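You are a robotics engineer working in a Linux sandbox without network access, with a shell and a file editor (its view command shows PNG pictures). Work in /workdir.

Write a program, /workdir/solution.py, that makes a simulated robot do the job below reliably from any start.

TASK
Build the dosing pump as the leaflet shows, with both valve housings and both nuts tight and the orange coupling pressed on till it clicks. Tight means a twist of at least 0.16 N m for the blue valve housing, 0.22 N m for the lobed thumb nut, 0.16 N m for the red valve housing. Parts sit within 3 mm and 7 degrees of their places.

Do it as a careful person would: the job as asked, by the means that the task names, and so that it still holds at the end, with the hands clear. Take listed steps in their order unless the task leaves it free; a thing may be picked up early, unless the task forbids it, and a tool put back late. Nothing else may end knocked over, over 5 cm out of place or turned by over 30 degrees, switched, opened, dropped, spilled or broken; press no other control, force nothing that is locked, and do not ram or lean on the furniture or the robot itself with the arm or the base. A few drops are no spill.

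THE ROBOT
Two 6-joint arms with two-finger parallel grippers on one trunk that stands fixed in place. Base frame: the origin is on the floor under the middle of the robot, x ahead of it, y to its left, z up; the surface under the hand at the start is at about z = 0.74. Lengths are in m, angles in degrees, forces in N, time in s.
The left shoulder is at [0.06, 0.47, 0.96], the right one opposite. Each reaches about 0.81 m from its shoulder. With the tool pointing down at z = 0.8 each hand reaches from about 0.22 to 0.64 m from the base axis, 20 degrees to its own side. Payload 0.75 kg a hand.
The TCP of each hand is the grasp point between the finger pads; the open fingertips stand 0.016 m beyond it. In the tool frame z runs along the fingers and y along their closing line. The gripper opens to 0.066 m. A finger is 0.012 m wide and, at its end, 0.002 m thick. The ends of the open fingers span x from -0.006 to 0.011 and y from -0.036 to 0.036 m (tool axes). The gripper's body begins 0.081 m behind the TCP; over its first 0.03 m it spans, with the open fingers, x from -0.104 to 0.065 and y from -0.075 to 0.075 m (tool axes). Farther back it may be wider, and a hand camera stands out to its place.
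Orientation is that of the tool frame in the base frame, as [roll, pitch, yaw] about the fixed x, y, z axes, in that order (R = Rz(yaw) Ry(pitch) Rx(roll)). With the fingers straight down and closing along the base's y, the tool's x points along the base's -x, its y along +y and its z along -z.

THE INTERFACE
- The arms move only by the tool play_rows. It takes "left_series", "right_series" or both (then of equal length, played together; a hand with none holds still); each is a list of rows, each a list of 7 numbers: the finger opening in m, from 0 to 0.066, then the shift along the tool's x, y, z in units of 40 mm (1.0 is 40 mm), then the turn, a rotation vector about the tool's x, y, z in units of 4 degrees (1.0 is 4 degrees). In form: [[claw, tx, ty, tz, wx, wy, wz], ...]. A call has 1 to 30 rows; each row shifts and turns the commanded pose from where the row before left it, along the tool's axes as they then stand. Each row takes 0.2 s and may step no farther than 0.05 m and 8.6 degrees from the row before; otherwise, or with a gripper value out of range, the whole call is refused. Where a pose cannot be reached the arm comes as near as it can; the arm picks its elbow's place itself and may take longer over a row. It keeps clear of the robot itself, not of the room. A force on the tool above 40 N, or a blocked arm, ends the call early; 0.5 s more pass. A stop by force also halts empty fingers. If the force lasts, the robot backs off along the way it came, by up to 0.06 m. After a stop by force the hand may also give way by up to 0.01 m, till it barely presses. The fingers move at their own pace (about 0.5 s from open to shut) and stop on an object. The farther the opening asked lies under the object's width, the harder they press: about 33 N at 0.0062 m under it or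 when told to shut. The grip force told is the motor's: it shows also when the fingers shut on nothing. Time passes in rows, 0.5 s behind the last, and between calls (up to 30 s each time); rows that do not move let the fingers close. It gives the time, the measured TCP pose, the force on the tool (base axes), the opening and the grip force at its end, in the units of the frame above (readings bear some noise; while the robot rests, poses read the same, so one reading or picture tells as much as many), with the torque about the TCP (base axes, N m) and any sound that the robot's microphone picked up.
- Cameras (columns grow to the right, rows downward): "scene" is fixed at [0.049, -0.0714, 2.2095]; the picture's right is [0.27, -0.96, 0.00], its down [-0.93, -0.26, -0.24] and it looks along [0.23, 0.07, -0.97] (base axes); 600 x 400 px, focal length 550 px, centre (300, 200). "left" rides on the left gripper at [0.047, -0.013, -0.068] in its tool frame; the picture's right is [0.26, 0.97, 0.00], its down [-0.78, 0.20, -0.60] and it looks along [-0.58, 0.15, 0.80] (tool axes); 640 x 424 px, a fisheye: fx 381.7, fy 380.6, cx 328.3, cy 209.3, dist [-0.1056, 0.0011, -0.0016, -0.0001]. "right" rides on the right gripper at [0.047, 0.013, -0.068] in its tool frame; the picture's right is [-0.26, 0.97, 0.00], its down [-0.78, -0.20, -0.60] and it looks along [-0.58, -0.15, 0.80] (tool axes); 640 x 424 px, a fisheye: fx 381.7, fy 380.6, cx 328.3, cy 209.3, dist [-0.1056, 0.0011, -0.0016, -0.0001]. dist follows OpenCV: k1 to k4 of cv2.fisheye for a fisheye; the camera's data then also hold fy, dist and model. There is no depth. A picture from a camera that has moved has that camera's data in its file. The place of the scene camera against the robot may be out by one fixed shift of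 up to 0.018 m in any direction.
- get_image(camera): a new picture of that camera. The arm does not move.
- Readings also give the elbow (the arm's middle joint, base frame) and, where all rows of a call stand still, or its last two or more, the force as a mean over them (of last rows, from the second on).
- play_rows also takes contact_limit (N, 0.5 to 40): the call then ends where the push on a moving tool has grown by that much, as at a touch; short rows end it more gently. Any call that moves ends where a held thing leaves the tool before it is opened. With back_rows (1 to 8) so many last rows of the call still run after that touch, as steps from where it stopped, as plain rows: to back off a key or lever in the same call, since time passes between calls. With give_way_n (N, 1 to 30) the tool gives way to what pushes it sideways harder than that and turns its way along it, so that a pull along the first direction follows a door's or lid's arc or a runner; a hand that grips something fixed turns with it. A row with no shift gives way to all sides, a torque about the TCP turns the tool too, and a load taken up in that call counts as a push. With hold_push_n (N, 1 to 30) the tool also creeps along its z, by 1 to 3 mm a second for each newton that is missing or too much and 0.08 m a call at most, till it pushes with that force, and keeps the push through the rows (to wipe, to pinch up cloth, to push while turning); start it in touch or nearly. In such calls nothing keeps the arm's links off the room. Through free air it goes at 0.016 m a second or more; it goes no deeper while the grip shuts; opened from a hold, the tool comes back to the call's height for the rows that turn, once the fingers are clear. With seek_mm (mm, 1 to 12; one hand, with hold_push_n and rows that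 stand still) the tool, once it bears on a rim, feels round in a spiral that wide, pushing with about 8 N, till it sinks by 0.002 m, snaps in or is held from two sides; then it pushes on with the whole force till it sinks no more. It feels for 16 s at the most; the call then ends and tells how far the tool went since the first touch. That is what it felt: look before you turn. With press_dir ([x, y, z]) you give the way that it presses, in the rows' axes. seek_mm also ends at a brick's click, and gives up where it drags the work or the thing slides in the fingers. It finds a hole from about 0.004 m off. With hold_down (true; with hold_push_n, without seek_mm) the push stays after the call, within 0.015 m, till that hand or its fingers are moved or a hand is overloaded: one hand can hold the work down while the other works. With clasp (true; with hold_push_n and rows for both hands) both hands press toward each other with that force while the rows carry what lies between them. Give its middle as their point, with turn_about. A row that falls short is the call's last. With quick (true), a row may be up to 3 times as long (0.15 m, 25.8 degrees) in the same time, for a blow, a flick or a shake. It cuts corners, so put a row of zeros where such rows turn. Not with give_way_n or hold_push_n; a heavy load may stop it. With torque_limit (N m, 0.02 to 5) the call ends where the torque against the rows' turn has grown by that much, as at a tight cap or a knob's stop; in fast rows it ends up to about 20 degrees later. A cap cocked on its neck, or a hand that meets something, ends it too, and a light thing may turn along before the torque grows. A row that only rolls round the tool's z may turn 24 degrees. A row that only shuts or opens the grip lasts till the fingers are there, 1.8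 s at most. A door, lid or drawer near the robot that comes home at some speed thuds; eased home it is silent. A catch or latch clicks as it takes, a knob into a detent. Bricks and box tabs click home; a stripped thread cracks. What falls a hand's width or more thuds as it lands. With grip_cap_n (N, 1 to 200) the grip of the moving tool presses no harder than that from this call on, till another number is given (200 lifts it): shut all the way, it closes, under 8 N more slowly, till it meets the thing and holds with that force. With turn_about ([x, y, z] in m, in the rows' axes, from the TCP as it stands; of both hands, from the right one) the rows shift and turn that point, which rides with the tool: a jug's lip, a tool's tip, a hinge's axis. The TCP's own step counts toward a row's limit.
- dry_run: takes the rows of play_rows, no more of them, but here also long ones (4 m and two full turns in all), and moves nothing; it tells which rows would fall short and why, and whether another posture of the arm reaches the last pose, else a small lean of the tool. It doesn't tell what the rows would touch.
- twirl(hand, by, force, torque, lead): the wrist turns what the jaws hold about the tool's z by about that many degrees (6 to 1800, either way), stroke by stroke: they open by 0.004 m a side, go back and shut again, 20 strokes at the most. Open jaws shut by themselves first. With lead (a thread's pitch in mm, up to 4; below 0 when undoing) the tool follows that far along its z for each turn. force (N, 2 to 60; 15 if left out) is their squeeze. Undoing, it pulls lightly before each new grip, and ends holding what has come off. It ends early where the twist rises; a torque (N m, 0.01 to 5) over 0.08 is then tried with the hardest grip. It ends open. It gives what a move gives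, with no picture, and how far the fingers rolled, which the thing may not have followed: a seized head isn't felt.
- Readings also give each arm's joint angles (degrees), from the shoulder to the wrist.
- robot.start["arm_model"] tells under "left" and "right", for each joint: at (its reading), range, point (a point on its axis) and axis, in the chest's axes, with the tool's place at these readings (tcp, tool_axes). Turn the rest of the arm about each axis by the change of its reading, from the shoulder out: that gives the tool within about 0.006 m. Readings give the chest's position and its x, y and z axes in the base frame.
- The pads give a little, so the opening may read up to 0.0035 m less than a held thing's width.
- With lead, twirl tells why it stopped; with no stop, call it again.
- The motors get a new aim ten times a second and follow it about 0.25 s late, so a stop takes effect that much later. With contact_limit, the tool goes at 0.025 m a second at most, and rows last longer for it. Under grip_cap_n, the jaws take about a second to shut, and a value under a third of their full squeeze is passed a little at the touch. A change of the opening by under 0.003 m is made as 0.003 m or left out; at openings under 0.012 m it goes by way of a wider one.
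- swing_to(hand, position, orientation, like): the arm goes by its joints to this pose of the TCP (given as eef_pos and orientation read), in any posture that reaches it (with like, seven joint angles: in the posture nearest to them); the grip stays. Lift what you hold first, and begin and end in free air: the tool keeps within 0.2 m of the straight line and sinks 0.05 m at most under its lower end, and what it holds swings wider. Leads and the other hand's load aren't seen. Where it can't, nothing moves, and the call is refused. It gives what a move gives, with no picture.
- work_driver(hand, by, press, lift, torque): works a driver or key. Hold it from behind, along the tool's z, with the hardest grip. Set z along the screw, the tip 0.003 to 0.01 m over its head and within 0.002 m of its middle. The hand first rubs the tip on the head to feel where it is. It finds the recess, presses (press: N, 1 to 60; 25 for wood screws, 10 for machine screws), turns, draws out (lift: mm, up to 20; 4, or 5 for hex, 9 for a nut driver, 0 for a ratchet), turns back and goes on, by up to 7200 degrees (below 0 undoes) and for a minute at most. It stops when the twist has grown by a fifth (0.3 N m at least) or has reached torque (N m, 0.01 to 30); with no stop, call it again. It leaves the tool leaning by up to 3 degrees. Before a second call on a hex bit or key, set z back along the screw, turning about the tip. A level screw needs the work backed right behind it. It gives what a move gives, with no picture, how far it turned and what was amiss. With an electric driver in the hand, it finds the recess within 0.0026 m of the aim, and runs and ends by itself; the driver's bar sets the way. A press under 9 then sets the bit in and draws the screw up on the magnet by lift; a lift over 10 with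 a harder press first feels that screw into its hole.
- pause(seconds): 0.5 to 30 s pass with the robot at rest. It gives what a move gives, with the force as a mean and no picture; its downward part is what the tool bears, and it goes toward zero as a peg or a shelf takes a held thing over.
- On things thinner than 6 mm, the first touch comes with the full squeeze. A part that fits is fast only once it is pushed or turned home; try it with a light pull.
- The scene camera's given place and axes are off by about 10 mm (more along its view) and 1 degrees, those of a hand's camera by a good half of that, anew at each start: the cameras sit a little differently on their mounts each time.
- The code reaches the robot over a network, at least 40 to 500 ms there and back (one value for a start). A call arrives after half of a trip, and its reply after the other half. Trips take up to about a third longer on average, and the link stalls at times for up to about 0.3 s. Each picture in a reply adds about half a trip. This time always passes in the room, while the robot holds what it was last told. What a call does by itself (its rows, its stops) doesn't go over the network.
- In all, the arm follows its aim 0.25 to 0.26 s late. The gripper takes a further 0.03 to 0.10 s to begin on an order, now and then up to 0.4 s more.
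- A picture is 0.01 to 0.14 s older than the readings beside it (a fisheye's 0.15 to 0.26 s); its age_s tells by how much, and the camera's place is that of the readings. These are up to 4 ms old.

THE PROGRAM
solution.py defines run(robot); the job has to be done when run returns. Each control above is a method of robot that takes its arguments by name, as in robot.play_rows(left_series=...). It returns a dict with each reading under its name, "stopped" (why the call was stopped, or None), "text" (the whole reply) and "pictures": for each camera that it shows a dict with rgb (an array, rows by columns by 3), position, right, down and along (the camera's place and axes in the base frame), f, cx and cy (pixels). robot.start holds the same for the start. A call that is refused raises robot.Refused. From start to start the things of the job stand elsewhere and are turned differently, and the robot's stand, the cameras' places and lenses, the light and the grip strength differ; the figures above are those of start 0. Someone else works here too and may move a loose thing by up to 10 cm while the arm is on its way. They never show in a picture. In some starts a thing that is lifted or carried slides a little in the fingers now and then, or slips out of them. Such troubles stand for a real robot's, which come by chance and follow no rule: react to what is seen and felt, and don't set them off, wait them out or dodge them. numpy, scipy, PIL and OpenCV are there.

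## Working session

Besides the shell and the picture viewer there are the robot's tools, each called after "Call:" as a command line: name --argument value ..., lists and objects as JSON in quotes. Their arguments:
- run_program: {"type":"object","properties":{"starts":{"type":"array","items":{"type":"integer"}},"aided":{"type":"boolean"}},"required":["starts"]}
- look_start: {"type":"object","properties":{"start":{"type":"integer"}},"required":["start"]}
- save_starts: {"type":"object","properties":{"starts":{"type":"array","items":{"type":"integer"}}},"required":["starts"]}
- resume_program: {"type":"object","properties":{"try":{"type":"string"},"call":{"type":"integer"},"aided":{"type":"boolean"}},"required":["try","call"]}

Start 0 reads:
t: 0.0
left_eef_pos: [0.2645, 0.1202, 1.0806]
left_orientation: [179.4, -0.3, 180.0]
left_wrist_force: [-0.6, -0.3, -0.6]
left_moment: [0.02, -0.02, -0.04]
left_grip_width: 0.0659
left_gripper_force: 0.0
left_joint angles: [59.7, 9.8, 0.0, 73.5, 0.0, 97.4, 59.6]
left_elbow: [0.115, 0.3751, 1.246]
right_eef_pos: [0.3315, -0.1239, 1.015]
right_orientation: [-179.5, -0.4, -180.0]
right_wrist_force: [0.2, 0.5, -0.5]
right_moment: [0.03, 0.02, 0.0]
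right_grip_width: 0.0659
right_gripper_force: 0.1
right_joint angles: [51.9, 16.6, 0.0, 76.4, 0.0, 87.7, 51.8]
right_elbow: [0.1479, -0.358, 1.231]
chest position: [0.0001, -0.0, 0.96]
chest axes: [[1.0, 0.0, 0.0], [0.0, 1.0, 0.0], [0.0, 0.0, 1.0]]
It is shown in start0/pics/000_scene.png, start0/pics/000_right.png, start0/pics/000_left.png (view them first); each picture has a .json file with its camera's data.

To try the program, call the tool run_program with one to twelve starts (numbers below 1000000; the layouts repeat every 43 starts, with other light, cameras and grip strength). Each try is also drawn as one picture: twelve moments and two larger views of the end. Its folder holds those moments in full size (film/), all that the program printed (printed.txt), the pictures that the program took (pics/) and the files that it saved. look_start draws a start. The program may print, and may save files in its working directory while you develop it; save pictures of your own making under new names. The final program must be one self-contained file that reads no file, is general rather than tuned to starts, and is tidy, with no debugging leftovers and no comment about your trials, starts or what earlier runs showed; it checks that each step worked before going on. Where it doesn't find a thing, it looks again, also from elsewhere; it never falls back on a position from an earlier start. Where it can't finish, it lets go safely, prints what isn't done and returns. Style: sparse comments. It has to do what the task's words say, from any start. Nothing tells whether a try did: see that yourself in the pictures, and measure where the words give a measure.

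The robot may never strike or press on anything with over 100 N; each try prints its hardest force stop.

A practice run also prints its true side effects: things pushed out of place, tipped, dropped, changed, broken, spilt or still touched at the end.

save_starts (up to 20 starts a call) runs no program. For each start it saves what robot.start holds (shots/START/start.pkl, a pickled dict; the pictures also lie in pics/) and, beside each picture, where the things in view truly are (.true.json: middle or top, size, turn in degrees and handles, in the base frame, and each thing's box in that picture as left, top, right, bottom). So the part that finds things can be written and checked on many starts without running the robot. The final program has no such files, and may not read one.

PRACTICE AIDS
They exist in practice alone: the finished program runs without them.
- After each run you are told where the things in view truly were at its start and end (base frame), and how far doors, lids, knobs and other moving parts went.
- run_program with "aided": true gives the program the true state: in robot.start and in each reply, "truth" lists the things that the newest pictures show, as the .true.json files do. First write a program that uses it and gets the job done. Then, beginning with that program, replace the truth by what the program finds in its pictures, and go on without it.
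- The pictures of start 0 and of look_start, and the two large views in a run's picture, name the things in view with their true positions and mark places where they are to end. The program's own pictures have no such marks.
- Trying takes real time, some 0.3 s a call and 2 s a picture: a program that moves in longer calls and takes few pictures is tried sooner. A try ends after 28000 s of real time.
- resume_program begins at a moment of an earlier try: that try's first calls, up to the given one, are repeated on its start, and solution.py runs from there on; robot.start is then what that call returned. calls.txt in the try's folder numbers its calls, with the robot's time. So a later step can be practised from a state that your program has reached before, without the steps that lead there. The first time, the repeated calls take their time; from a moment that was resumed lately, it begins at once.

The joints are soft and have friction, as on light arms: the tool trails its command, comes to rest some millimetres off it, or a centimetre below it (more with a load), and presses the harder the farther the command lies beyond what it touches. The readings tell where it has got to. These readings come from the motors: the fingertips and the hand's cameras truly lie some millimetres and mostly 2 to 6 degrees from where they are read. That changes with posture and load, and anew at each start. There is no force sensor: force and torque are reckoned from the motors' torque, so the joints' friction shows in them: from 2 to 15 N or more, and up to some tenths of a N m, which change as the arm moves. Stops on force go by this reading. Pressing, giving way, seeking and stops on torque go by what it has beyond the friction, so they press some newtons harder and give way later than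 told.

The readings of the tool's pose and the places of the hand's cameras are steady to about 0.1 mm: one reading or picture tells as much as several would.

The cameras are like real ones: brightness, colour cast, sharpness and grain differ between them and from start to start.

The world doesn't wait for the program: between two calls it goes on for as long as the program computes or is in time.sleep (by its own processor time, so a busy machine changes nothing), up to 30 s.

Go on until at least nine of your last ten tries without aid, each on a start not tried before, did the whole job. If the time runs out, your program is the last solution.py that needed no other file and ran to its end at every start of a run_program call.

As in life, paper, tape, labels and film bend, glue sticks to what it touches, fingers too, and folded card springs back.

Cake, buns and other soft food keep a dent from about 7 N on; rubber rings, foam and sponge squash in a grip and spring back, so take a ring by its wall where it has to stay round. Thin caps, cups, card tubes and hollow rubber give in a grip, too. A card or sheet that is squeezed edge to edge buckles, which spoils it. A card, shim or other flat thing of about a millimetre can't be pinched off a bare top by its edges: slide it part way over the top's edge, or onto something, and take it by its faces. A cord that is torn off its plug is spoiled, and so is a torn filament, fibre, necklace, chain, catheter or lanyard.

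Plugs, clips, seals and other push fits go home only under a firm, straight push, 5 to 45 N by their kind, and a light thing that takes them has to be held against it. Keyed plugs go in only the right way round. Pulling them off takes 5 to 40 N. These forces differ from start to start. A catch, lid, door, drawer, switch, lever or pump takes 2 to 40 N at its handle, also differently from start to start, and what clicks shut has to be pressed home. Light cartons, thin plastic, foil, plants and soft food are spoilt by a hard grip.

```bash
cd /workdir; ls -laR . | head -60; cat start0/pics/*.json; nproc; python3 -V
```

```text
.:
total 16
drwxr-xr-x  4 agent agent 4096 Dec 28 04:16 .
drwxr-xr-x 22 root  root  4096 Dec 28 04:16 ..
drwxr-xr-x  2 agent agent 4096 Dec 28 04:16 pics
drwxr-xr-x  3 agent agent 4096 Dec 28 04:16 start0

./pics:
total 8
drwxr-xr-x 2 agent agent 4096 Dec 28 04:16 .
drwxr-xr-x 4 agent agent 4096 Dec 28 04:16 ..

./start0:
total 12
drwxr-xr-x 3 agent agent 4096 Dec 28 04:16 .
drwxr-xr-x 4 agent agent 4096 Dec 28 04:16 ..
drwxr-xr-x 2 agent agent 4096 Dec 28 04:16 pics

./start0/pics:
total 1132
drwxr-xr-x 2 agent agent   4096 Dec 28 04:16 .
drwxr-xr-x 3 agent agent   4096 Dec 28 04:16 ..
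-rw-r--r-- 1 agent agent    275 Jan  1  1970 000_left.json
-rw-r--r-- 1 agent agent 376938 Jan  1  1970 000_left.png
-rw-r--r-- 1 agent agent    276 Jan  1  1970 000_right.json
-rw-r--r-- 1 agent agent 377848 Jan  1  1970 000_right.png
-rw-r--r-- 1 agent agent    196 Jan  1  1970 000_scene.json
-rw-r--r-- 1 agent agent 372832 Jan  1  1970 000_scene.png
{"position": [0.2172, 0.1068, 1.1489], "right": [-0.2572, 0.9663, 0.0121], "down": [0.7799, 0.2001, 0.593], "along": [0.5706, 0.1619, -0.8051], "f": 381.7, "cx": 328.3, "cy": 209.3, "fy": 380.6, "dist": [-0.1056, 0.0011, -0.0016, -0.0001], "model": "fisheye", "age_s": 0.199}{"position": [0.2837, -0.1108, 1.0835], "right": [0.2542, 0.9671, -0.0121], "down": [0.7813, -0.1979, 0.5918], "along": [0.57, -0.1599, -0.806], "f": 381.7, "cx": 328.3, "cy": 209.3, "fy": 380.6, "dist": [-0.1056, 0.0011, -0.0016, -0.0001], "model": "fisheye", "age_s": 0.231}{"position": [0.049, -0.0714, 2.2095], "right": [0.2674, -0.9636, 0.0], "down": [-0.9346, -0.2593, -0.2433], "along": [0.2344, 0.0651, -0.97], "f": 549.5, "cx": 300.0, "cy": 200.0, "age_s": 0.106}2
Python 3.13.15
```

View /workdir/start0/pics/000_scene.png

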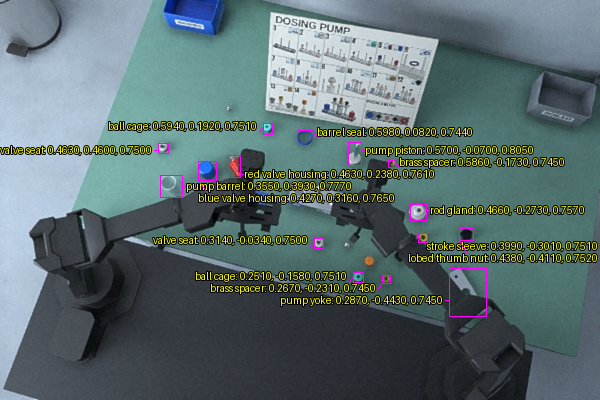

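View /workdir/start0/pics/000_right.png

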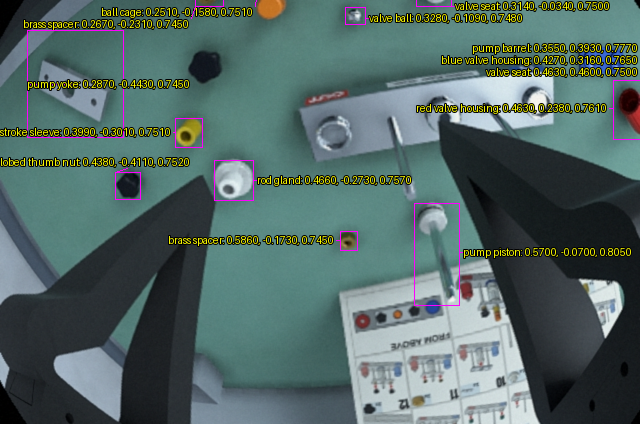

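View /workdir/start0/pics/000_left.png

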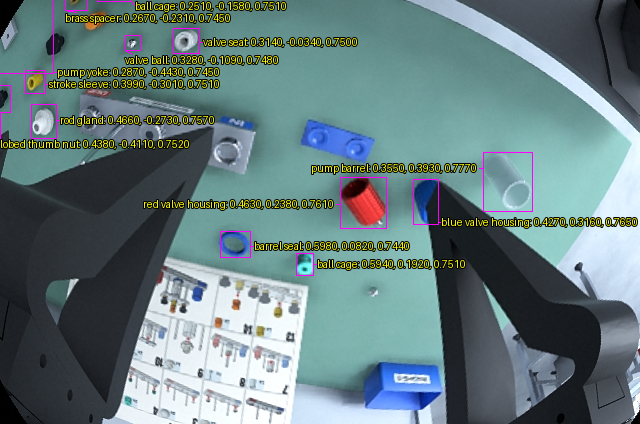

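Call:
save_starts --starts '[0,1,2,3,4,5,6,7,8,9,10,11,12,13,14,15,16,17,18,19]'

```text
shots/0: start.pkl, pics/000_scene.true.json, pics/000_right.true.json, pics/000_left.true.json
shots/1: start.pkl, pics/000_scene.true.json, pics/000_right.true.json, pics/000_left.true.json
shots/2: start.pkl, pics/000_scene.true.json, pics/000_right.true.json, pics/000_left.true.json
shots/3: start.pkl, pics/000_scene.true.json, pics/000_right.true.json, pics/000_left.true.json
shots/4: start.pkl, pics/000_scene.true.json, pics/000_right.true.json, pics/000_left.true.json
shots/5: start.pkl, pics/000_scene.true.json, pics/000_right.true.json, pics/000_left.true.json
shots/6: start.pkl, pics/000_scene.true.json, pics/000_right.true.json, pics/000_left.true.json
shots/7: start.pkl, pics/000_scene.true.json, pics/000_right.true.json, pics/000_left.true.json
shots/8: start.pkl, pics/000_scene.true.json, pics/000_right.true.json, pics/000_left.true.json
shots/9: start.pkl, pics/000_scene.true.json, pics/000_right.true.json, pics/000_left.true.json
shots/10: start.pkl, pics/000_scene.true.json, pics/000_right.true.json, pics/000_left.true.json
shots/11: start.pkl, pics/000_scene.true.json, pics/000_right.true.json, pics/000_left.true.json
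shots/12: start.pkl, pics/000_scene.true.json, pics/000_right.true.json, pics/000_left.true.json
shots/13: start.pkl, pics/000_scene.true.json, pics/000_right.true.json, pics/000_left.true.json
shots/14: start.pkl, pics/000_scene.true.json, pics/000_right.true.json, pics/000_left.true.json
shots/15: start.pkl, pics/000_scene.true.json, pics/000_right.true.json, pics/000_left.true.json
shots/16: start.pkl, pics/000_scene.true.json, pics/000_right.true.json, pics/000_left.true.json
shots/17: start.pkl, pics/000_scene.true.json, pics/000_right.true.json, pics/000_left.true.json
shots/18: start.pkl, pics/000_scene.true.json, pics/000_right.true.json, pics/000_left.true.json
shots/19: start.pkl, pics/000_scene.true.json, pics/000_right.true.json, pics/000_left.true.json
```

```bash
cd /workdir; ls -R shots/0; cat shots/0/pics/000_scene.true.json; echo; python3 -c "
import pickle
d=pickle.load(open('shots/0/start.pkl','rb'))
for k,v in d.items():
    if k!='pictures': print(k,':',v)
for k,v in d['pictures'].items(): print(k,{a:(b if a!='rgb' else b.shape) for a,b in v.items()})
"; pip list 2>/dev/null; free -g; df -h .
```

```text
shots/0:
pics
start.pkl

shots/0/pics:
000_left.json
000_left.png
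000_left.true.json
000_right.json
000_right.png
000_right.true.json
000_scene.json
000_scene.png
000_scene.true.json
{"time_s": 0.0, "things": [{"name": "valve seat", "centre": [0.314, -0.034, 0.75], "size": [0.024, 0.024, 0.02], "yaw": -112.0, "tilt": 0, "foot_top_z": [0.74, 0.76], "box": [314, 238, 323, 248]}, {"name": "ball cage", "centre": [0.251, -0.158, 0.751], "size": [0.024, 0.024, 0.023], "yaw": 132.0, "tilt": 0, "foot_top_z": [0.74, 0.763], "box": [353, 272, 363, 282]}, {"name": "brass spacer", "centre": [0.586, -0.173, 0.745], "size": [0.02, 0.02, 0.011], "yaw": 118.0, "tilt": 0, "foot_top_z": [0.74, 0.751], "box": [388, 160, 395, 167]}, {"name": "valve seat", "centre": [0.463, 0.46, 0.75], "size": [0.024, 0.024, 0.02], "yaw": 104.0, "tilt": 0, "foot_top_z": [0.74, 0.76], "box": [158, 143, 168, 153]}, {"name": "valve ball", "centre": [0.328, -0.109, 0.748], "size": [0.016, 0.016, 0.016], "yaw": 100.0, "tilt": 0, "foot_top_z": [0.74, 0.756]}, {"name": "ball cage", "centre": [0.594, 0.192, 0.751], "size": [0.024, 0.024, 0.023], "yaw": -46.0, "tilt": 0, "foot_top_z": [0.74, 0.763], "box": [263, 123, 272, 134]}, {"name": "brass spacer", "centre": [0.267, -0.231, 0.745], "size": [0.02, 0.02, 0.011], "yaw": -31.0, "tilt": 0, "foot_top_z": [0.74, 0.751], "box": [382, 275, 390, 283]}, {"name": "barrel seal", "centre": [0.598, 0.082, 0.744], "size": [0.045, 0.045, 0.008], "yaw": -136.0, "tilt": 0, "foot_top_z": [0.74, 0.748], "box": [297, 130, 313, 145]}, {"name": "pump barrel", "centre": [0.355, 0.393, 0.777], "size": [0.043, 0.043, 0.074], "yaw": -92.0, "tilt": 0, "foot_top_z": [0.74, 0.814], "box": [160, 175, 182, 197]}, {"name": "pump piston", "centre": [0.57, -0.07, 0.805], "size": [0.033, 0.033, 0.131], "yaw": 78.0, "tilt": 0, "foot_top_z": [0.74, 0.871], "box":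 [348, 142, 361, 165]}, {"name": "rod gland", "centre": [0.466, -0.273, 0.757], "size": [0.043, 0.043, 0.034], "yaw": 128.0, "tilt": 0, "foot_top_z": [0.74, 0.774], "box": [410, 204, 426, 220]}, {"name": "pump yoke", "centre": [0.287, -0.443, 0.745], "size": [0.128, 0.042, 0.01], "yaw": 44.0, "tilt": 0, "foot_top_z": [0.74, 0.75], "box": [449, 268, 486, 316]}, {"name": "stroke sleeve", "centre": [0.399, -0.301, 0.751], "size": [0.022, 0.022, 0.022], "yaw": 3.0, "tilt": 0, "foot_top_z": [0.74, 0.762], "box": [418, 233, 427, 242]}, {"name": "blue valve housing", "centre": [0.427, 0.316, 0.765], "size": [0.042, 0.042, 0.05], "yaw": 36.0, "tilt": 0, "foot_top_z": [0.74, 0.79], "box": [198, 161, 216, 180]}, {"name": "lobed thumb nut", "centre": [0.438, -0.411, 0.752], "size": [0.034, 0.034, 0.024], "yaw": 111.0, "tilt": 0, "foot_top_z": [0.74, 0.764], "box": [459, 228, 473, 240]}, {"name": "red valve housing", "centre": [0.463, 0.238, 0.761], "size": [0.042, 0.042, 0.068], "yaw": 49.0, "tilt": 90, "foot_top_z": [0.74, 0.782], "box": [229, 155, 240, 177]}]}
stopped : None
text : t: 0.0
left_eef_pos: [0.2645, 0.1202, 1.0806]
left_orientation: [179.4, -0.3, 180.0]
left_wrist_force: [-0.6, -0.3, -0.6]
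left_moment: [0.02, -0.02, -0.04]
left_grip_width: 0.0659
left_gripper_force: 0.0
left_joint angles: [59.7, 9.8, 0.0, 73.5, 0.0, 97.4, 59.6]
left_elbow: [0.115, 0.3751, 1.246]
right_eef_pos: [0.3315, -0.1239, 1.015]
right_orientation: [-179.5, -0.4, -180.0]
right_wrist_force: [0.2, 0.5, -0.5]
right_moment: [0.03, 0.02, 0.0]
right_grip_width: 0.0659
right_gripper_force: 0.1
right_joint angles: [51.9, 16.6, 0.0, 76.4, 0.0, 87.7, 51.8]
right_elbow: [0.1479, -0.358, 1.231]
chest position: [0.0001, -0.0, 0.96]
chest axes: [[1.0, 0.0, 0.0], [0.0, 1.0, 0.0], [0.0, 0.0, 1.0]]
t : 0.0
left_eef_pos : [0.2645, 0.1202, 1.0806]
left_orientation : [179.4, -0.3, 180.0]
left_wrist_force : [-0.6, -0.3, -0.6]
left_moment : [0.02, -0.02, -0.04]
left_grip_width : 0.0659
left_gripper_force : 0.0
left_joint angles : [59.7, 9.8, 0.0, 73.5, 0.0, 97.4, 59.6]
left_elbow : [0.115, 0.3751, 1.246]
right_eef_pos : [0.3315, -0.1239, 1.015]
right_orientation : [-179.5, -0.4, -180.0]
right_wrist_force : [0.2, 0.5, -0.5]
right_moment : [0.03, 0.02, 0.0]
right_grip_width : 0.0659
right_gripper_force : 0.1
right_joint angles : [51.9, 16.6, 0.0, 76.4, 0.0, 87.7, 51.8]
right_elbow : [0.1479, -0.358, 1.231]
chest position : [0.0001, -0.0, 0.96]
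chest axes : [[1.0, 0.0, 0.0], [0.0, 1.0, 0.0], [0.0, 0.0, 1.0]]
arm_model : {'left': {'at': [59.69, 9.79, 0.0, 73.55, 0.0, 97.4, 59.64], 'range': [[-175.0, 175.0], [-104.0, 70.0], [0.0, 0.0], [2.0, 178.0], [-175.0, 175.0], [-105.0, 126.0], [-175.0, 175.0]], 'point': [[0.06, 0.47, -0.0481], [0.06, 0.47, 0.0], [0.06, 0.47, 0.0], [0.1154, 0.3753, 0.2855], [0.2156, 0.2038, 0.3087], [0.2657, 0.1181, 0.3203], [0.2651, 0.1192, 0.2156]], 'axis': [[0.0, 0.0, -1.0], [0.8633, 0.5047, 0.0], [0.0, 0.0, 0.0], [0.8633, 0.5047, 0.0], [-0.5013, 0.8575, -0.1161], [0.8633, 0.5047, 0.0], [0.0065, -0.0111, 0.9999]], 'slides': [False, False, False, False, False, False, False], 'tcp': [0.2645, 0.1203, 0.1206], 'tool_axes': [[-1.0, 0.0001, 0.0057], [0.0001, 0.9999, 0.0111], [-0.0057, 0.0111, -0.9999]]}, 'right': {'at': [51.87, 16.56, 0.0, 76.45, 0.02, 87.69, 51.79], 'range': [[-175.0, 175.0], [-104.0, 70.0], [0.0, 0.0], [2.0, 178.0], [-175.0, 175.0], [-105.0, 126.0], [-175.0, 175.0]], 'point': [[0.06, -0.47, -0.048], [0.06, -0.47, 0.0], [0.06, -0.47, 0.0], [0.1481, -0.3578, 0.2706], [0.2714, -0.2007, 0.2601], [0.333, -0.1222, 0.2548], [0.3322, -0.1232, 0.1501]], 'axis': [[0.0, 0.0, 1.0], [-0.7866, 0.6175, 0.0], [0.0, 0.0, 0.0], [-0.7866, 0.6175, 0.0], [0.6166, 0.7855, -0.0525], [-0.7866, 0.6175, 0.0004], [-0.0079, -0.0095, -0.9999]], 'slides': [False, False, False, False, False, False, False], 'tcp': [0.3315, -0.1241, 0.0551], 'tool_axes': [[-1.0, -0.0005, 0.0071], [-0.0005, 1.0, -0.0095], [-0.0071, -0.0095, -0.9999]]}}
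scene {'position': array([ 0.049 , -0.0714,  2.2095]), 'right': array([ 0.2674, -0.9636,  0.    ]), 'down': array([-0.9346, -0.2593, -0.2433]), 'along': array([ 0.2344,  0.0651, -0.97  ]), 'f': 549.5, 'cx': 300.0, 'cy': 200.0, 'age_s': 0.106, 'rgb': (400, 600, 3)}
right {'position': array([ 0.2837, -0.1108,  1.0835]), 'right': array([ 0.2542,  0.9671, -0.0121]), 'down': array([ 0.7813, -0.1979,  0.5918]), 'along': array([ 0.57  , -0.1599, -0.806 ]), 'f': 381.7, 'cx': 328.3, 'cy': 209.3, 'fy': 380.6, 'dist': array([-1.056e-01,  1.100e-03, -1.600e-03, -1.000e-04]), 'model': 'fisheye', 'age_s': 0.231, 'rgb': (424, 640, 3)}
left {'position': array([0.2172, 0.1068, 1.1489]), 'right': array([-0.2572,  0.9663,  0.0121]), 'down': array([0.7799, 0.2001, 0.593 ]), 'along': array([ 0.5706,  0.1619, -0.8051]), 'f': 381.7, 'cx': 328.3, 'cy': 209.3, 'fy': 380.6, 'dist': array([-1.056e-01,  1.100e-03, -1.600e-03, -1.000e-04]), 'model': 'fisheye', 'age_s': 0.199, 'rgb': (424, 640, 3)}
               total        used        free      shared  buff/cache   available
Mem:               3           0           3           0           0           3
Swap:              0           0           0
Filesystem      Size  Used Avail Use% Mounted on
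/dev/vda        252G  1.4G   80G   2% /
```

```bash
cd /workdir; python3 -c "
import json,glob
names={}
for s in range(20):
    for c in ['scene','left','right']:
        d=json.load(open(f'shots/{s}/pics/000_{c}.true.json'))
        for t in d['things']:
            names.setdefault(t['name'],set()).add((tuple(t.get('size',[])),t.get('tilt'),tuple(t.get('foot_top_z',[])), tuple(k for k in t if k not in('name','centre','size','yaw','tilt','foot_top_z','box'))))
for n in names:
    print(n)
    for v in sorted(names[n],key=str): print('   ',v)
"; python3 -c "
import sys,pkgutil
print(sorted(m.name for m in pkgutil.iter_modules() if 'site-packages' in str(getattr(m.module_finder,'path',''))))
import cv2,scipy,numpy;print(cv2.__version__,scipy.__version__,numpy.__version__)"; which gcc g++ cc clang
python3 -c "
from PIL import Image
ims=[Image.open(f'shots/{s}/pics/000_scene.png') for s in range(12)]
W=Image.new('RGB',(1800,1600))
for i,m in enumerate(ims): W.paste(m,(i%3*600,i//3*400))
W.save('/tmp/a.png')"
```

```text
valve seat
    ((0.024, 0.024, 0.02), 0, (0.74, 0.76), ())
ball cage
    ((0.024, 0.024, 0.023), 0, (0.74, 0.763), ())
brass spacer
    ((0.02, 0.02, 0.011), 0, (0.74, 0.751), ())
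valve ball
    ((0.016, 0.016, 0.016), 0, (0.74, 0.756), ())
    ((0.016, 0.016, 0.016), 131, (0.734, 0.761), ())
barrel seal
    ((0.045, 0.045, 0.008), 0, (0.74, 0.748), ())
pump barrel
    ((0.043, 0.043, 0.074), 0, (0.74, 0.814), ())
pump piston
    ((0.033, 0.033, 0.131), 0, (0.74, 0.871), ())
rod gland
    ((0.043, 0.043, 0.034), 0, (0.74, 0.774), ())
pump yoke
    ((0.128, 0.042, 0.01), 0, (0.74, 0.75), ())
stroke sleeve
    ((0.022, 0.022, 0.022), 0, (0.74, 0.762), ())
blue valve housing
    ((0.042, 0.042, 0.05), 0, (0.74, 0.79), ())
lobed thumb nut
    ((0.034, 0.034, 0.024), 0, (0.74, 0.764), ())
red valve housing
    ((0.042, 0.042, 0.068), 90, (0.74, 0.782), ())
['OpenGL', 'PIL', 'absl', 'etils', 'fsspec', 'glfw', 'importlib_resources', 'mujoco', 'numpy', 'scipy', 'typing_extensions', 'zipp']
4.12.0 1.16.1 2.3.5which: no gcc in (/usr/local/sbin:/usr/local/bin:/usr/sbin:/usr/bin:/sbin:/bin)
which: no g++ in (/usr/local/sbin:/usr/local/bin:/usr/sbin:/usr/bin:/sbin:/bin)
which: no cc in (/usr/local/sbin:/usr/local/bin:/usr/sbin:/usr/bin:/sbin:/bin)
which: no clang in (/usr/local/sbin:/usr/local/bin:/usr/sbin:/usr/bin:/sbin:/bin)
```

View /tmp/a.png

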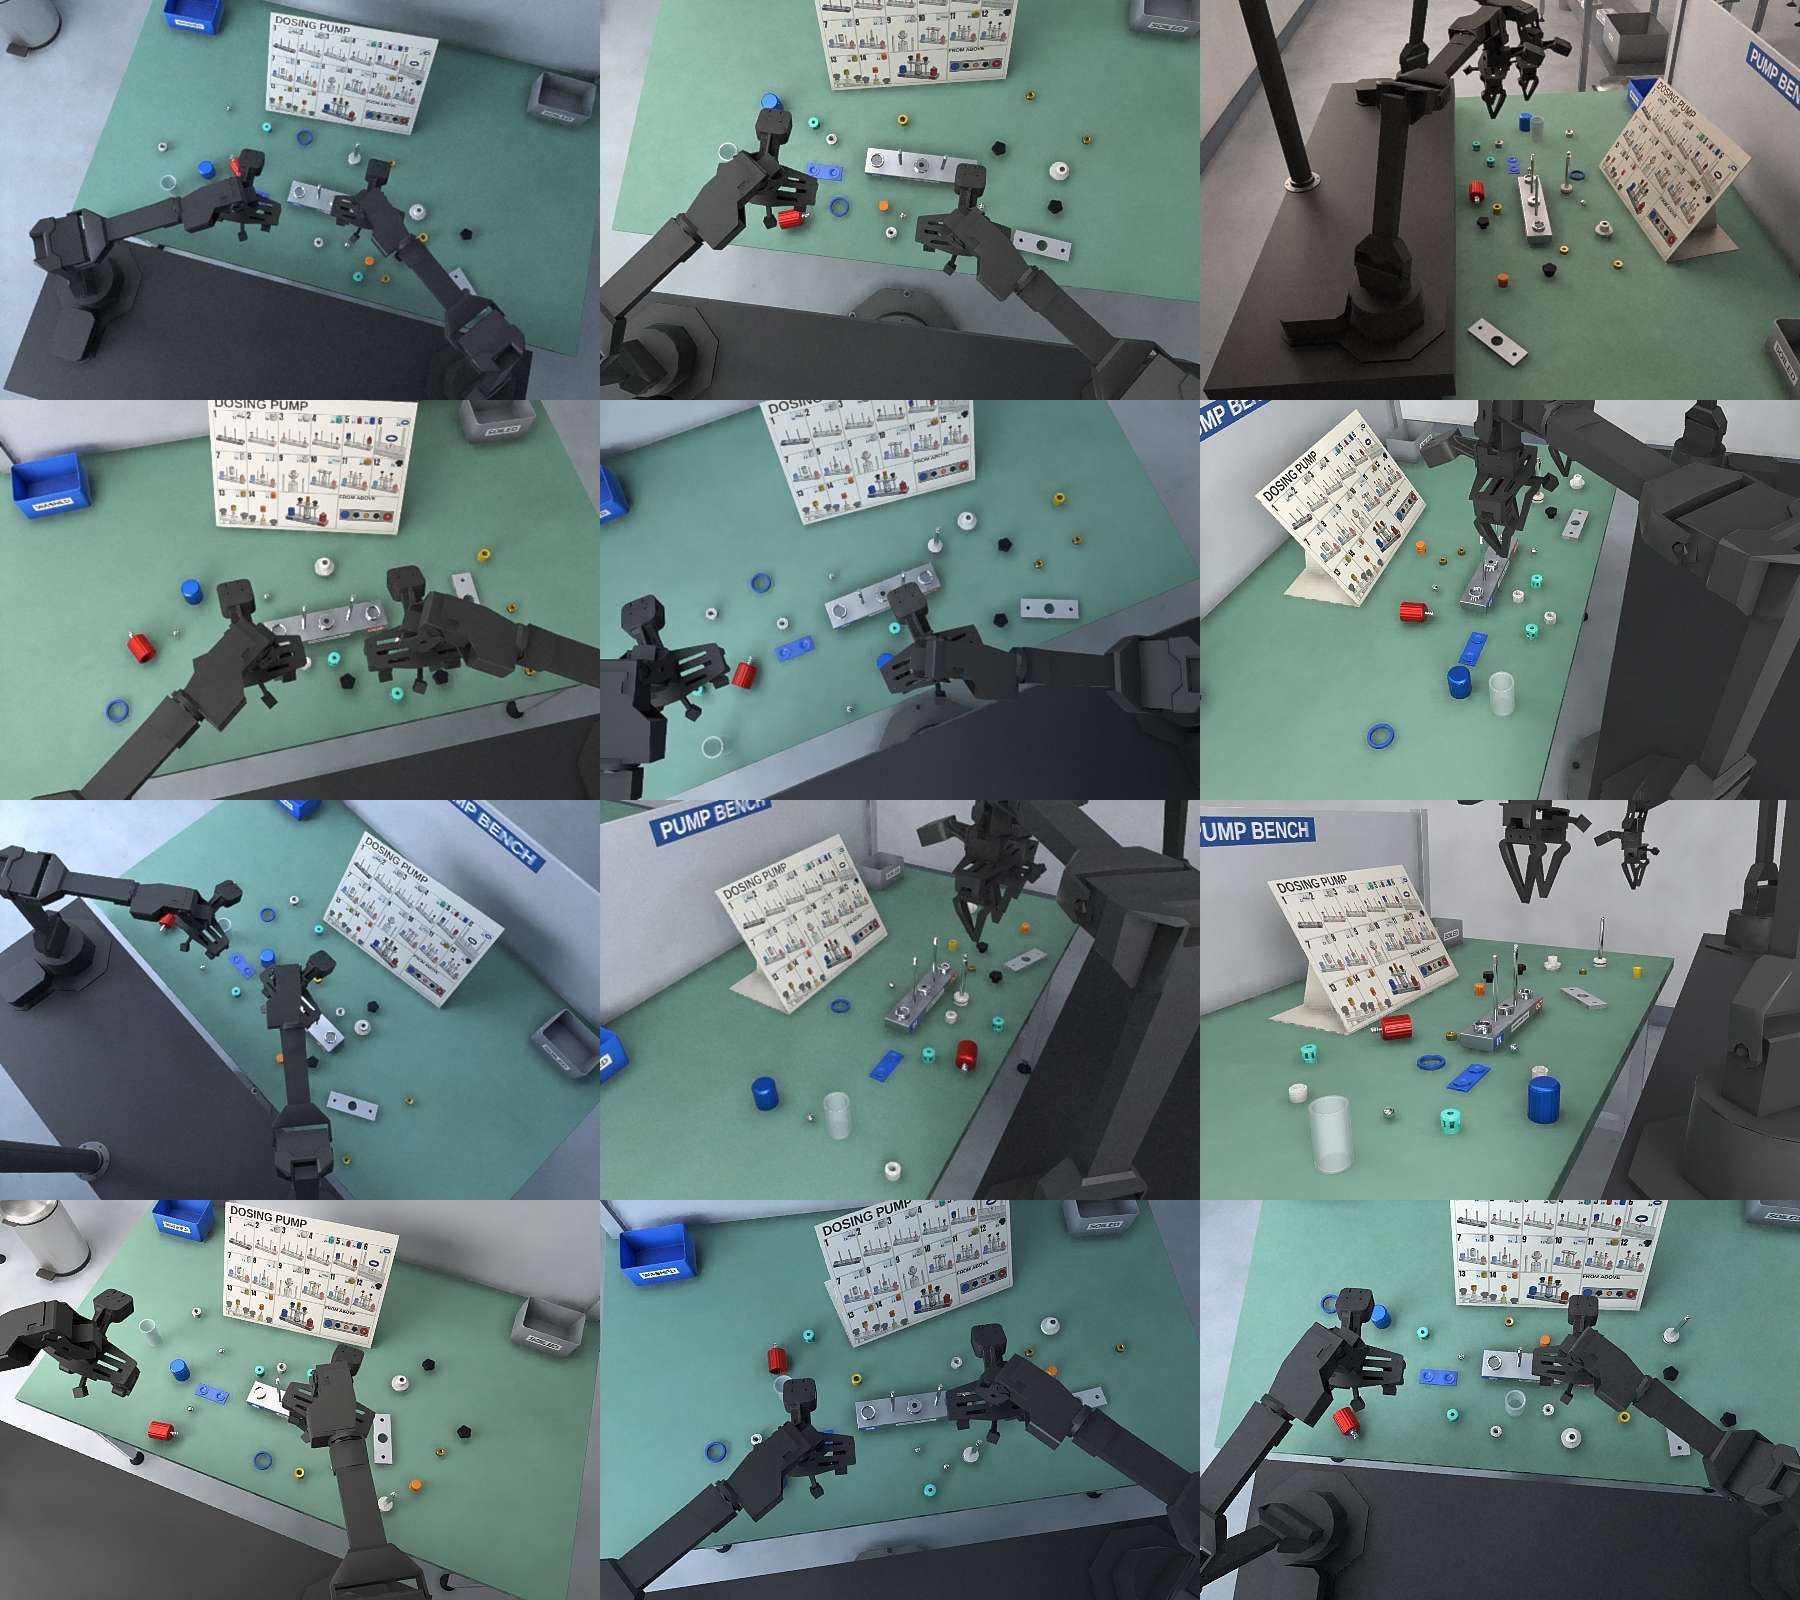

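```bash
mkdir -p /workdir/dev; cd /workdir; cat > dev/base.py <<'EOF'
import numpy as np, cv2, time, pickle, json
from scipy.spatial.transform import Rotation as Rot
np.set_printoptions(precision=4, suppress=True, linewidth=200)
def RPY(o): return Rot.from_euler('xyz', o, degrees=True).as_matrix()
def toRPY(R): return Rot.from_matrix(R).as_euler('xyz', degrees=True)
def Rz(a): return Rot.from_euler('z', a, degrees=True).as_matrix()
def Ry(a): return Rot.from_euler('y', a, degrees=True).as_matrix()
def Rx(a): return Rot.from_euler('x', a, degrees=True).as_matrix()
DOWN = np.diag([-1., 1, -1])
def pose(r, h): return np.array(r[h+'_eef_pos']), RPY(r[h+'_orientation'])
def rows_to(p0, R0, p1, R1, g, step=0.04, turn=8.0, n=None):
    rv = Rot.from_matrix(R0.T @ R1).as_rotvec()
    if n is None: n = max(1, int(np.ceil(np.linalg.norm(p1-p0)/step)), int(np.ceil(np.degrees(np.linalg.norm(rv))/turn)))
    out = []
    for i in range(n):
        R = R0 @ Rot.from_rotvec(rv*i/n).as_matrix()
        out.append([float(g), *map(float, R.T @ (p1-p0)/n/0.04), *map(float, np.degrees(rv)/n/4)])
    return out
EOF
cat dev/base.py > solution.py; cat >> solution.py <<'EOF'
def run(robot):
    r = robot.start
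    print(r.keys()); print(r.get('truth'))
    print([a for a in dir(robot) if not a.startswith('_')])
    cmd = {h: pose(r,h) for h in ('left','right')}
    def go(h,p,R,g=0.066):
        rows = rows_to(*cmd[h], np.array(p,float), R, g)
        for i in range(0,len(rows),30):
            r = robot.play_rows(**{h+'_series': rows[i:i+30]})
        cmd[h]=(np.array(p,float),R)
        pp,RR=pose(r,h)
        print('go',h,p,'err',pp-p,np.degrees(Rot.from_matrix(RR@R.T).as_rotvec()),r['stopped'], list(r['pictures']), r['t'])
        return r
    r=go('left',[0.3,0.3,1.05],DOWN)
    print(r['text'])
    # leaflet views
    for y,z,x in [(-0.02,1.0,0.56),(-0.1,1.0,0.60),(0.02,1.0,0.60),(-0.12,0.92,0.58),(0.02,0.92,0.58)]:
        r=go('right',[x,y,z],Ry(-5)@DOWN)
        im=robot.get_image(camera='right')
        print(im['text'])
    print(im.keys(), im.get('truth'))
    r=robot.get_image(camera='scene')
    print(r.get('truth'))
EOF
```

```text
(no output)
```

Call:
run_program --starts '[0]' --aided true

```text
start 0: the program ran to its end; ended at 13 s after 12 calls; force stops 0; side effects: none; picture: runs/002_start0/film.png
truly, at the start (base frame, m): valve seat middle [0.314, -0.034, 0.75], turned -112.0 degrees; ball cage middle [0.251, -0.158, 0.751], turned 132.0 degrees; brass spacer middle [0.586, -0.173, 0.745], turned 118.0 degrees; valve seat middle [0.463, 0.46, 0.75], turned 104.0 degrees; valve ball middle [0.328, -0.109, 0.748], turned 100.0 degrees; ball cage middle [0.594, 0.192, 0.751], turned -46.0 degrees; brass spacer middle [0.267, -0.231, 0.745], turned -31.0 degrees; barrel seal middle [0.598, 0.082, 0.744], turned -136.0 degrees; pump barrel middle [0.355, 0.393, 0.777], turned -92.0 degrees; pump piston middle [0.57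, -0.07, 0.805], turned 78.0 degrees; rod gland middle [0.466, -0.273, 0.757], turned 128.0 degrees; pump yoke middle [0.287, -0.443, 0.745], turned 44.0 degrees; stroke sleeve middle [0.399, -0.301, 0.751], turned 3.0 degrees; blue valve housing middle [0.427, 0.316, 0.765], turned 36.0 degrees; lobed thumb nut middle [0.438, -0.411, 0.752], turned 111.0 degrees; red valve housing middle [0.463, 0.238, 0.761], turned 49.0 degrees
truly, at the end (base frame, m): valve seat middle [0.314, -0.034, 0.75], turned -112.0 degrees; valve ball middle [0.625, 0.316, 0.748], turned -26.0 degrees; ball cage middle [0.251, -0.158, 0.751], turned 132.0 degrees; brass spacer middle [0.586, -0.173, 0.745], turned 118.0 degrees; valve ball middle [0.328, -0.109, 0.748], turned 100.0 degrees; ball cage middle [0.594, 0.192, 0.751], turned -46.0 degrees; brass spacer middle [0.267, -0.231, 0.745], turned -31.0 degrees; barrel seal middle [0.598, 0.082, 0.744], turned -136.0 degrees; pump barrel middle [0.355, 0.393, 0.777], turned -92.0 degrees; pump piston middle [0.57, -0.07, 0.805], turned 78.0 degrees; rod gland middle [0.466, -0.273, 0.757], turned 128.0 degrees; pump yoke middle [0.287, -0.443, 0.745], turned 44.0 degrees; stroke sleeve middle [0.399, -0.301, 0.751], turned 3.0 degrees; blue valve housing middle [0.427, 0.316, 0.765], turned 36.0 degrees; lobed thumb nut middle [0.438, -0.411, 0.752], turned 111.0 degrees; red valve housing middle [0.463, 0.238, 0.761], turned 49.0 degrees
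.05], 'yaw': 36.0, 'tilt': 0, 'foot_top_z': [0.74, 0.79]}, {'name': 'lobed thumb nut', 'centre': [0.438, -0.411, 0.752], 'size': [0.034, 0.034, 0.024], 'yaw': 111.0, 'tilt': 0, 'foot_top_z': [0.74, 0.764]}]
[{'name': 'valve seat', 'centre': [0.314, -0.034, 0.75], 'size': [0.024, 0.024, 0.02], 'yaw': -112.0, 'tilt': 0, 'foot_top_z': [0.74, 0.76]}, {'name': 'valve ball', 'centre': [0.625, 0.316, 0.748], 'size': [0.016, 0.016, 0.016], 'yaw': -26.0, 'tilt': 0, 'foot_top_z': [0.74, 0.756]}, {'name': 'ball cage', 'centre': [0.251, -0.158, 0.751], 'size': [0.024, 0.024, 0.023], 'yaw': 132.0, 'tilt': 0, 'foot_top_z': [0.74, 0.763]}, {'name': 'brass spacer', 'centre': [0.586, -0.173, 0.745], 'size': [0.02, 0.02, 0.011], 'yaw': 118.0, 'tilt': 0, 'foot_top_z': [0.74, 0.751]}, {'name': 'valve ball', 'centre': [0.328, -0.109, 0.748], 'size': [0.016, 0.016, 0.016], 'yaw': 100.0, 'tilt': 0, 'foot_top_z': [0.74, 0.756]}, {'name': 'ball cage', 'centre': [0.594, 0.192, 0.751], 'size': [0.024, 0.024, 0.023], 'yaw': -46.0, 'tilt': 0, 'foot_top_z': [0.74, 0.763]}, {'name': 'brass spacer', 'centre': [0.267, -0.231, 0.745], 'size': [0.02, 0.02, 0.011], 'yaw': -31.0, 'tilt': 0, 'foot_top_z': [0.74, 0.751]}, {'name': 'barrel seal', 'centre': [0.598, 0.082, 0.744], 'size': [0.045, 0.045, 0.008], 'yaw': -136.0, 'tilt': 0, 'foot_top_z': [0.74, 0.748]}, {'name': 'pump barrel', 'centre': [0.355, 0.393, 0.777], 'size': [0.043, 0.043, 0.074], 'yaw': -92.0, 'tilt': 0, 'foot_top_z': [0.74, 0.814]}, {'name': 'pump piston', 'centre': [0.57, -0.07, 0.805], 'size': [0.033, 0.033, 0.131], 'yaw': 78.0, 'tilt': 0, 'foot_top_z': [0.74, 0.871]}, {'name': 'rod gland', 'centre': [0.466, -0.273, 0.757], 'size': [0.043, 0.043, 0.034], 'yaw': 128.0, 'tilt': 0, 'foot_top_z': [0.74, 0.774]}, {'name': 'pump yoke', 'centre':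 [0.287, -0.443, 0.745], 'size': [0.128, 0.042, 0.01], 'yaw': 44.0, 'tilt': 0, 'foot_top_z': [0.74, 0.75]}, {'name': 'stroke sleeve', 'centre': [0.399, -0.301, 0.751], 'size': [0.022, 0.022, 0.022], 'yaw': 3.0, 'tilt': 0, 'foot_top_z': [0.74, 0.762]}, {'name': 'blue valve housing', 'centre': [0.427, 0.316, 0.765], 'size': [0.042, 0.042, 0.05], 'yaw': 36.0, 'tilt': 0, 'foot_top_z': [0.74, 0.79]}, {'name': 'lobed thumb nut', 'centre': [0.438, -0.411, 0.752], 'size': [0.034, 0.034, 0.024], 'yaw': 111.0, 'tilt': 0, 'foot_top_z': [0.74, 0.764]}, {'name': 'red valve housing', 'centre': [0.463, 0.238, 0.761], 'size': [0.042, 0.042, 0.068], 'yaw': 49.0, 'tilt': 90, 'foot_top_z': [0.74, 0.782]}]
```

```bash
cd /workdir; ls -R runs/002_start0; cut -c1-400 runs/002_start0/printed.txt; cat runs/002_start0/calls.txt | cut -c1-200
```

```text
runs/002_start0:
calls.txt
film
film.png
pics
printed.txt
solution.py

runs/002_start0/film:
00_0s.png
01_0s.png
02_5s.png
03_5s.png
04_5s.png
05_12s.png
06_12s.png
07_13s.png
08_13s.png
09_13s.png
10_13s.png
11_13s.png

runs/002_start0/pics:
000_left.json
000_left.png
000_right.json
000_right.png
000_scene.json
000_scene.png
003_right.json
003_right.png
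006_right.json
006_right.png
008_right.json
008_right.png
010_right.json
010_right.png
013_right.json
013_right.png
014_scene.json
014_scene.png
dict_keys(['stopped', 'text', 't', 'left_eef_pos', 'left_orientation', 'left_wrist_force', 'left_moment', 'left_grip_width', 'left_gripper_force', 'left_joint angles', 'left_elbow', 'right_eef_pos', 'right_orientation', 'right_wrist_force', 'right_moment', 'right_grip_width', 'right_gripper_force', 'right_joint angles', 'right_elbow', 'chest position', 'chest axes', 'truth', 'pictures', 'arm_model
[{'name': 'valve seat', 'centre': [0.314, -0.034, 0.75], 'size': [0.024, 0.024, 0.02], 'yaw': -112.0, 'tilt': 0, 'foot_top_z': [0.74, 0.76]}, {'name': 'ball cage', 'centre': [0.251, -0.158, 0.751], 'size': [0.024, 0.024, 0.023], 'yaw': 132.0, 'tilt': 0, 'foot_top_z': [0.74, 0.763]}, {'name': 'brass spacer', 'centre': [0.586, -0.173, 0.745], 'size': [0.02, 0.02, 0.011], 'yaw': 118.0, 'tilt': 0, 'fo
['Refused', 'start']
go left [0.3, 0.3, 1.05] err [-0.0003 -0.0035 -0.0024] [ 0.201   0.5996 -0.201 ] None [] 1.7
t: 1.7
left_eef_pos: [0.2997, 0.2965, 1.0476]
left_orientation: [179.8, -0.6, 179.8]
left_wrist_force: [4.1, -2.6, 1.5]
left_moment: [0.04, 0.07, 0.01]
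left_grip_width: 0.0659
left_gripper_force: 0.0
left_joint angles: [35.7, -11.5, 0.0, 105.0, 0.3, 87.1, 35.5]
left_elbow: [0.059, 0.4708, 1.266]
right_eef_pos: [0.3317, -0.124, 1.015]
right_orientation: [-179.4, -0.3, 180.0]
right_wrist_force: [-1.5, -1.2, -1.4]
right_moment: [0.12, -0.06, 0.0]
right_grip_width: 0.0659
right_gripper_force: 0.1
right_joint angles: [51.9, 16.6, 0.0, 76.4, -0.1, 87.7, 51.8]
right_elbow: [0.1479, -0.358, 1.231]
left joints allow a turn about the tool's z of: [210.0, -140.0]
chest position: [0.0001, -0.0, 0.96]
chest axes: [[1.0, 0.0, 0.0], [0.0, 1.0, 0.0], [0.0, 0.0, 1.0]]
go right [0.56, -0.02, 1.0] err [-0.1133 -0.0504  0.0103] [-0.2995  2.9    -0.0186] None [] 3.4
taken
go right [0.6, -0.1, 1.0] err [-0.1107 -0.0496 -0.0118] [-1.2986  4.1998 -0.0658] None [] 5.4
taken
go right [0.6, 0.02, 1.0] err [-0.111  -0.132   0.0083] [0.0975 2.7001 0.1063] None [] 7.2
taken
go right [0.58, -0.12, 0.92] err [-0.1144 -0.1282 -0.0039] [-0.8028  4.1992  0.0595] None [] 9.8
taken
go right [0.58, 0.02, 0.92] err [-0.1143 -0.1323  0.0113] [0.0975 2.7001 0.1063] None [] 11.9
taken
dict_keys(['stopped', 'text', 'taken', 'truth', 'pictures']) [{'name': 'valve seat', 'centre': [0.314, -0.034, 0.75], 'size': [0.024, 0.024, 0.02], 'yaw': -112.0, 'tilt': 0, 'foot_top_z': [0.74, 0.76]}, {'name': 'valve ball', 'centre': [0.625, 0.316, 0.748], 'size': [0.016, 0.016, 0.016], 'yaw': -26.0, 'tilt': 0, 'foot_top_z': [0.74, 0.756]}, {'name': 'ball cage', 'centre': [0.251, -0.158, 0.751],
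[{'name': 'valve seat', 'centre': [0.314, -0.034, 0.75], 'size': [0.024, 0.024, 0.02], 'yaw': -112.0, 'tilt': 0, 'foot_top_z': [0.74, 0.76]}, {'name': 'valve ball', 'centre': [0.625, 0.316, 0.748], 'size': [0.016, 0.016, 0.016], 'yaw': -26.0, 'tilt': 0, 'foot_top_z': [0.74, 0.756]}, {'name': 'ball cage', 'centre': [0.251, -0.158, 0.751], 'size': [0.024, 0.024, 0.023], 'yaw': 132.0, 'tilt': 0, 'foo
1 1.7 s play_rows
2 3.4 s play_rows
3 3.8 s get_image
4 5.4 s play_rows
5 5.7 s get_image
6 7.2 s play_rows
7 7.5 s get_image
8 9.8 s play_rows
9 10.1 s get_image
10 11.9 s play_rows
11 12.2 s get_image
12 12.7 s get_image
```

View /workdir/runs/002_start0/film.png

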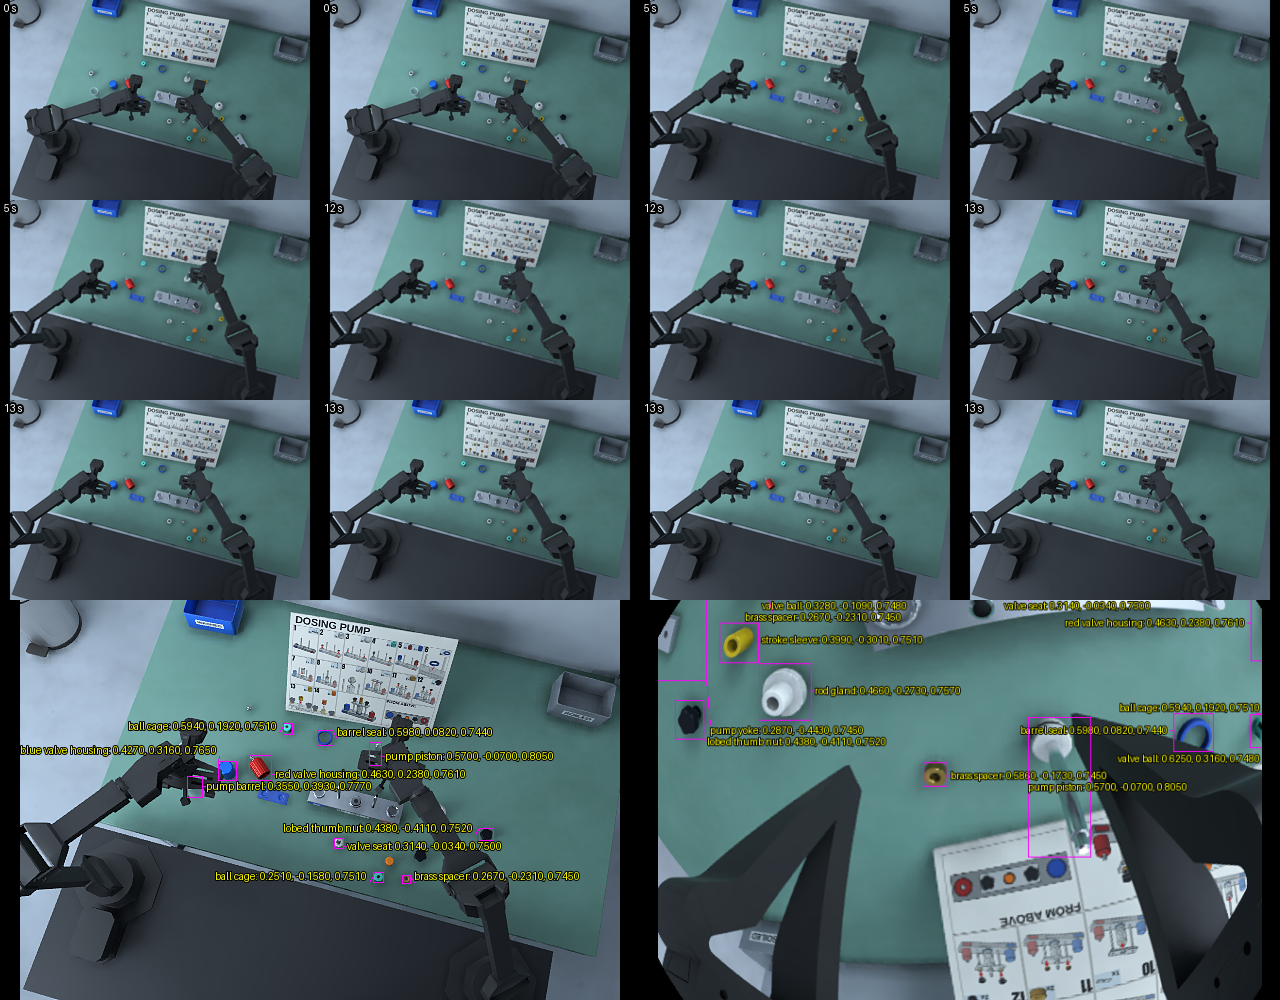

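```bash
cd /workdir; cat dev/base.py > solution.py; cat >> solution.py <<'EOF'
def run(robot):
    r = robot.start
    cmd = {h: pose(r,h) for h in ('left','right')}
    def go(h,p,R,g=0.066):
        rows = rows_to(*cmd[h], np.array(p,float), R, g)
        for i in range(0,len(rows),30):
            r = robot.play_rows(**{h+'_series': rows[i:i+30]})
        cmd[h]=(np.array(p,float),R)
        pp,RR=pose(r,h)
        print('go',h,p,'err',pp-p,np.degrees(Rot.from_matrix(RR@R.T).as_rotvec()),r['stopped'], r['t'], r[h+'_joint angles'])
        return r
    r=go('left',[0.3,0.3,1.05],DOWN)
    for x,y,z,t in [(0.56,-0.06,0.98,35),(0.63,-0.12,0.96,40),(0.63,-0.04,0.96,40),(0.62,-0.12,0.90,40),(0.62,-0.04,0.90,40),(0.62,-0.04,0.98,40),(0.5,-0.2,1.0,30)]:
        r=go('right',[x,y,z],Rz(15)@Ry(-t)@DOWN)
        im=robot.get_image(camera='right')
    go('right',[0.3,-0.3,1.05],DOWN)
    for x,y,z,t in [(0.5,0.2,1.0,30),(0.63,0.12,0.96,40),(0.63,0.04,0.96,40),(0.62,0.12,0.90,40),(0.62,0.04,0.90,40)]:
        r=go('left',[x,y,z],Rz(-15)@Ry(-t)@DOWN)
        im=robot.get_image(camera='left')
    print(robot.dry_run(left_series=[[0.066,0,0,5,0,0,0]]))
EOF
```

```text
(no output)
```

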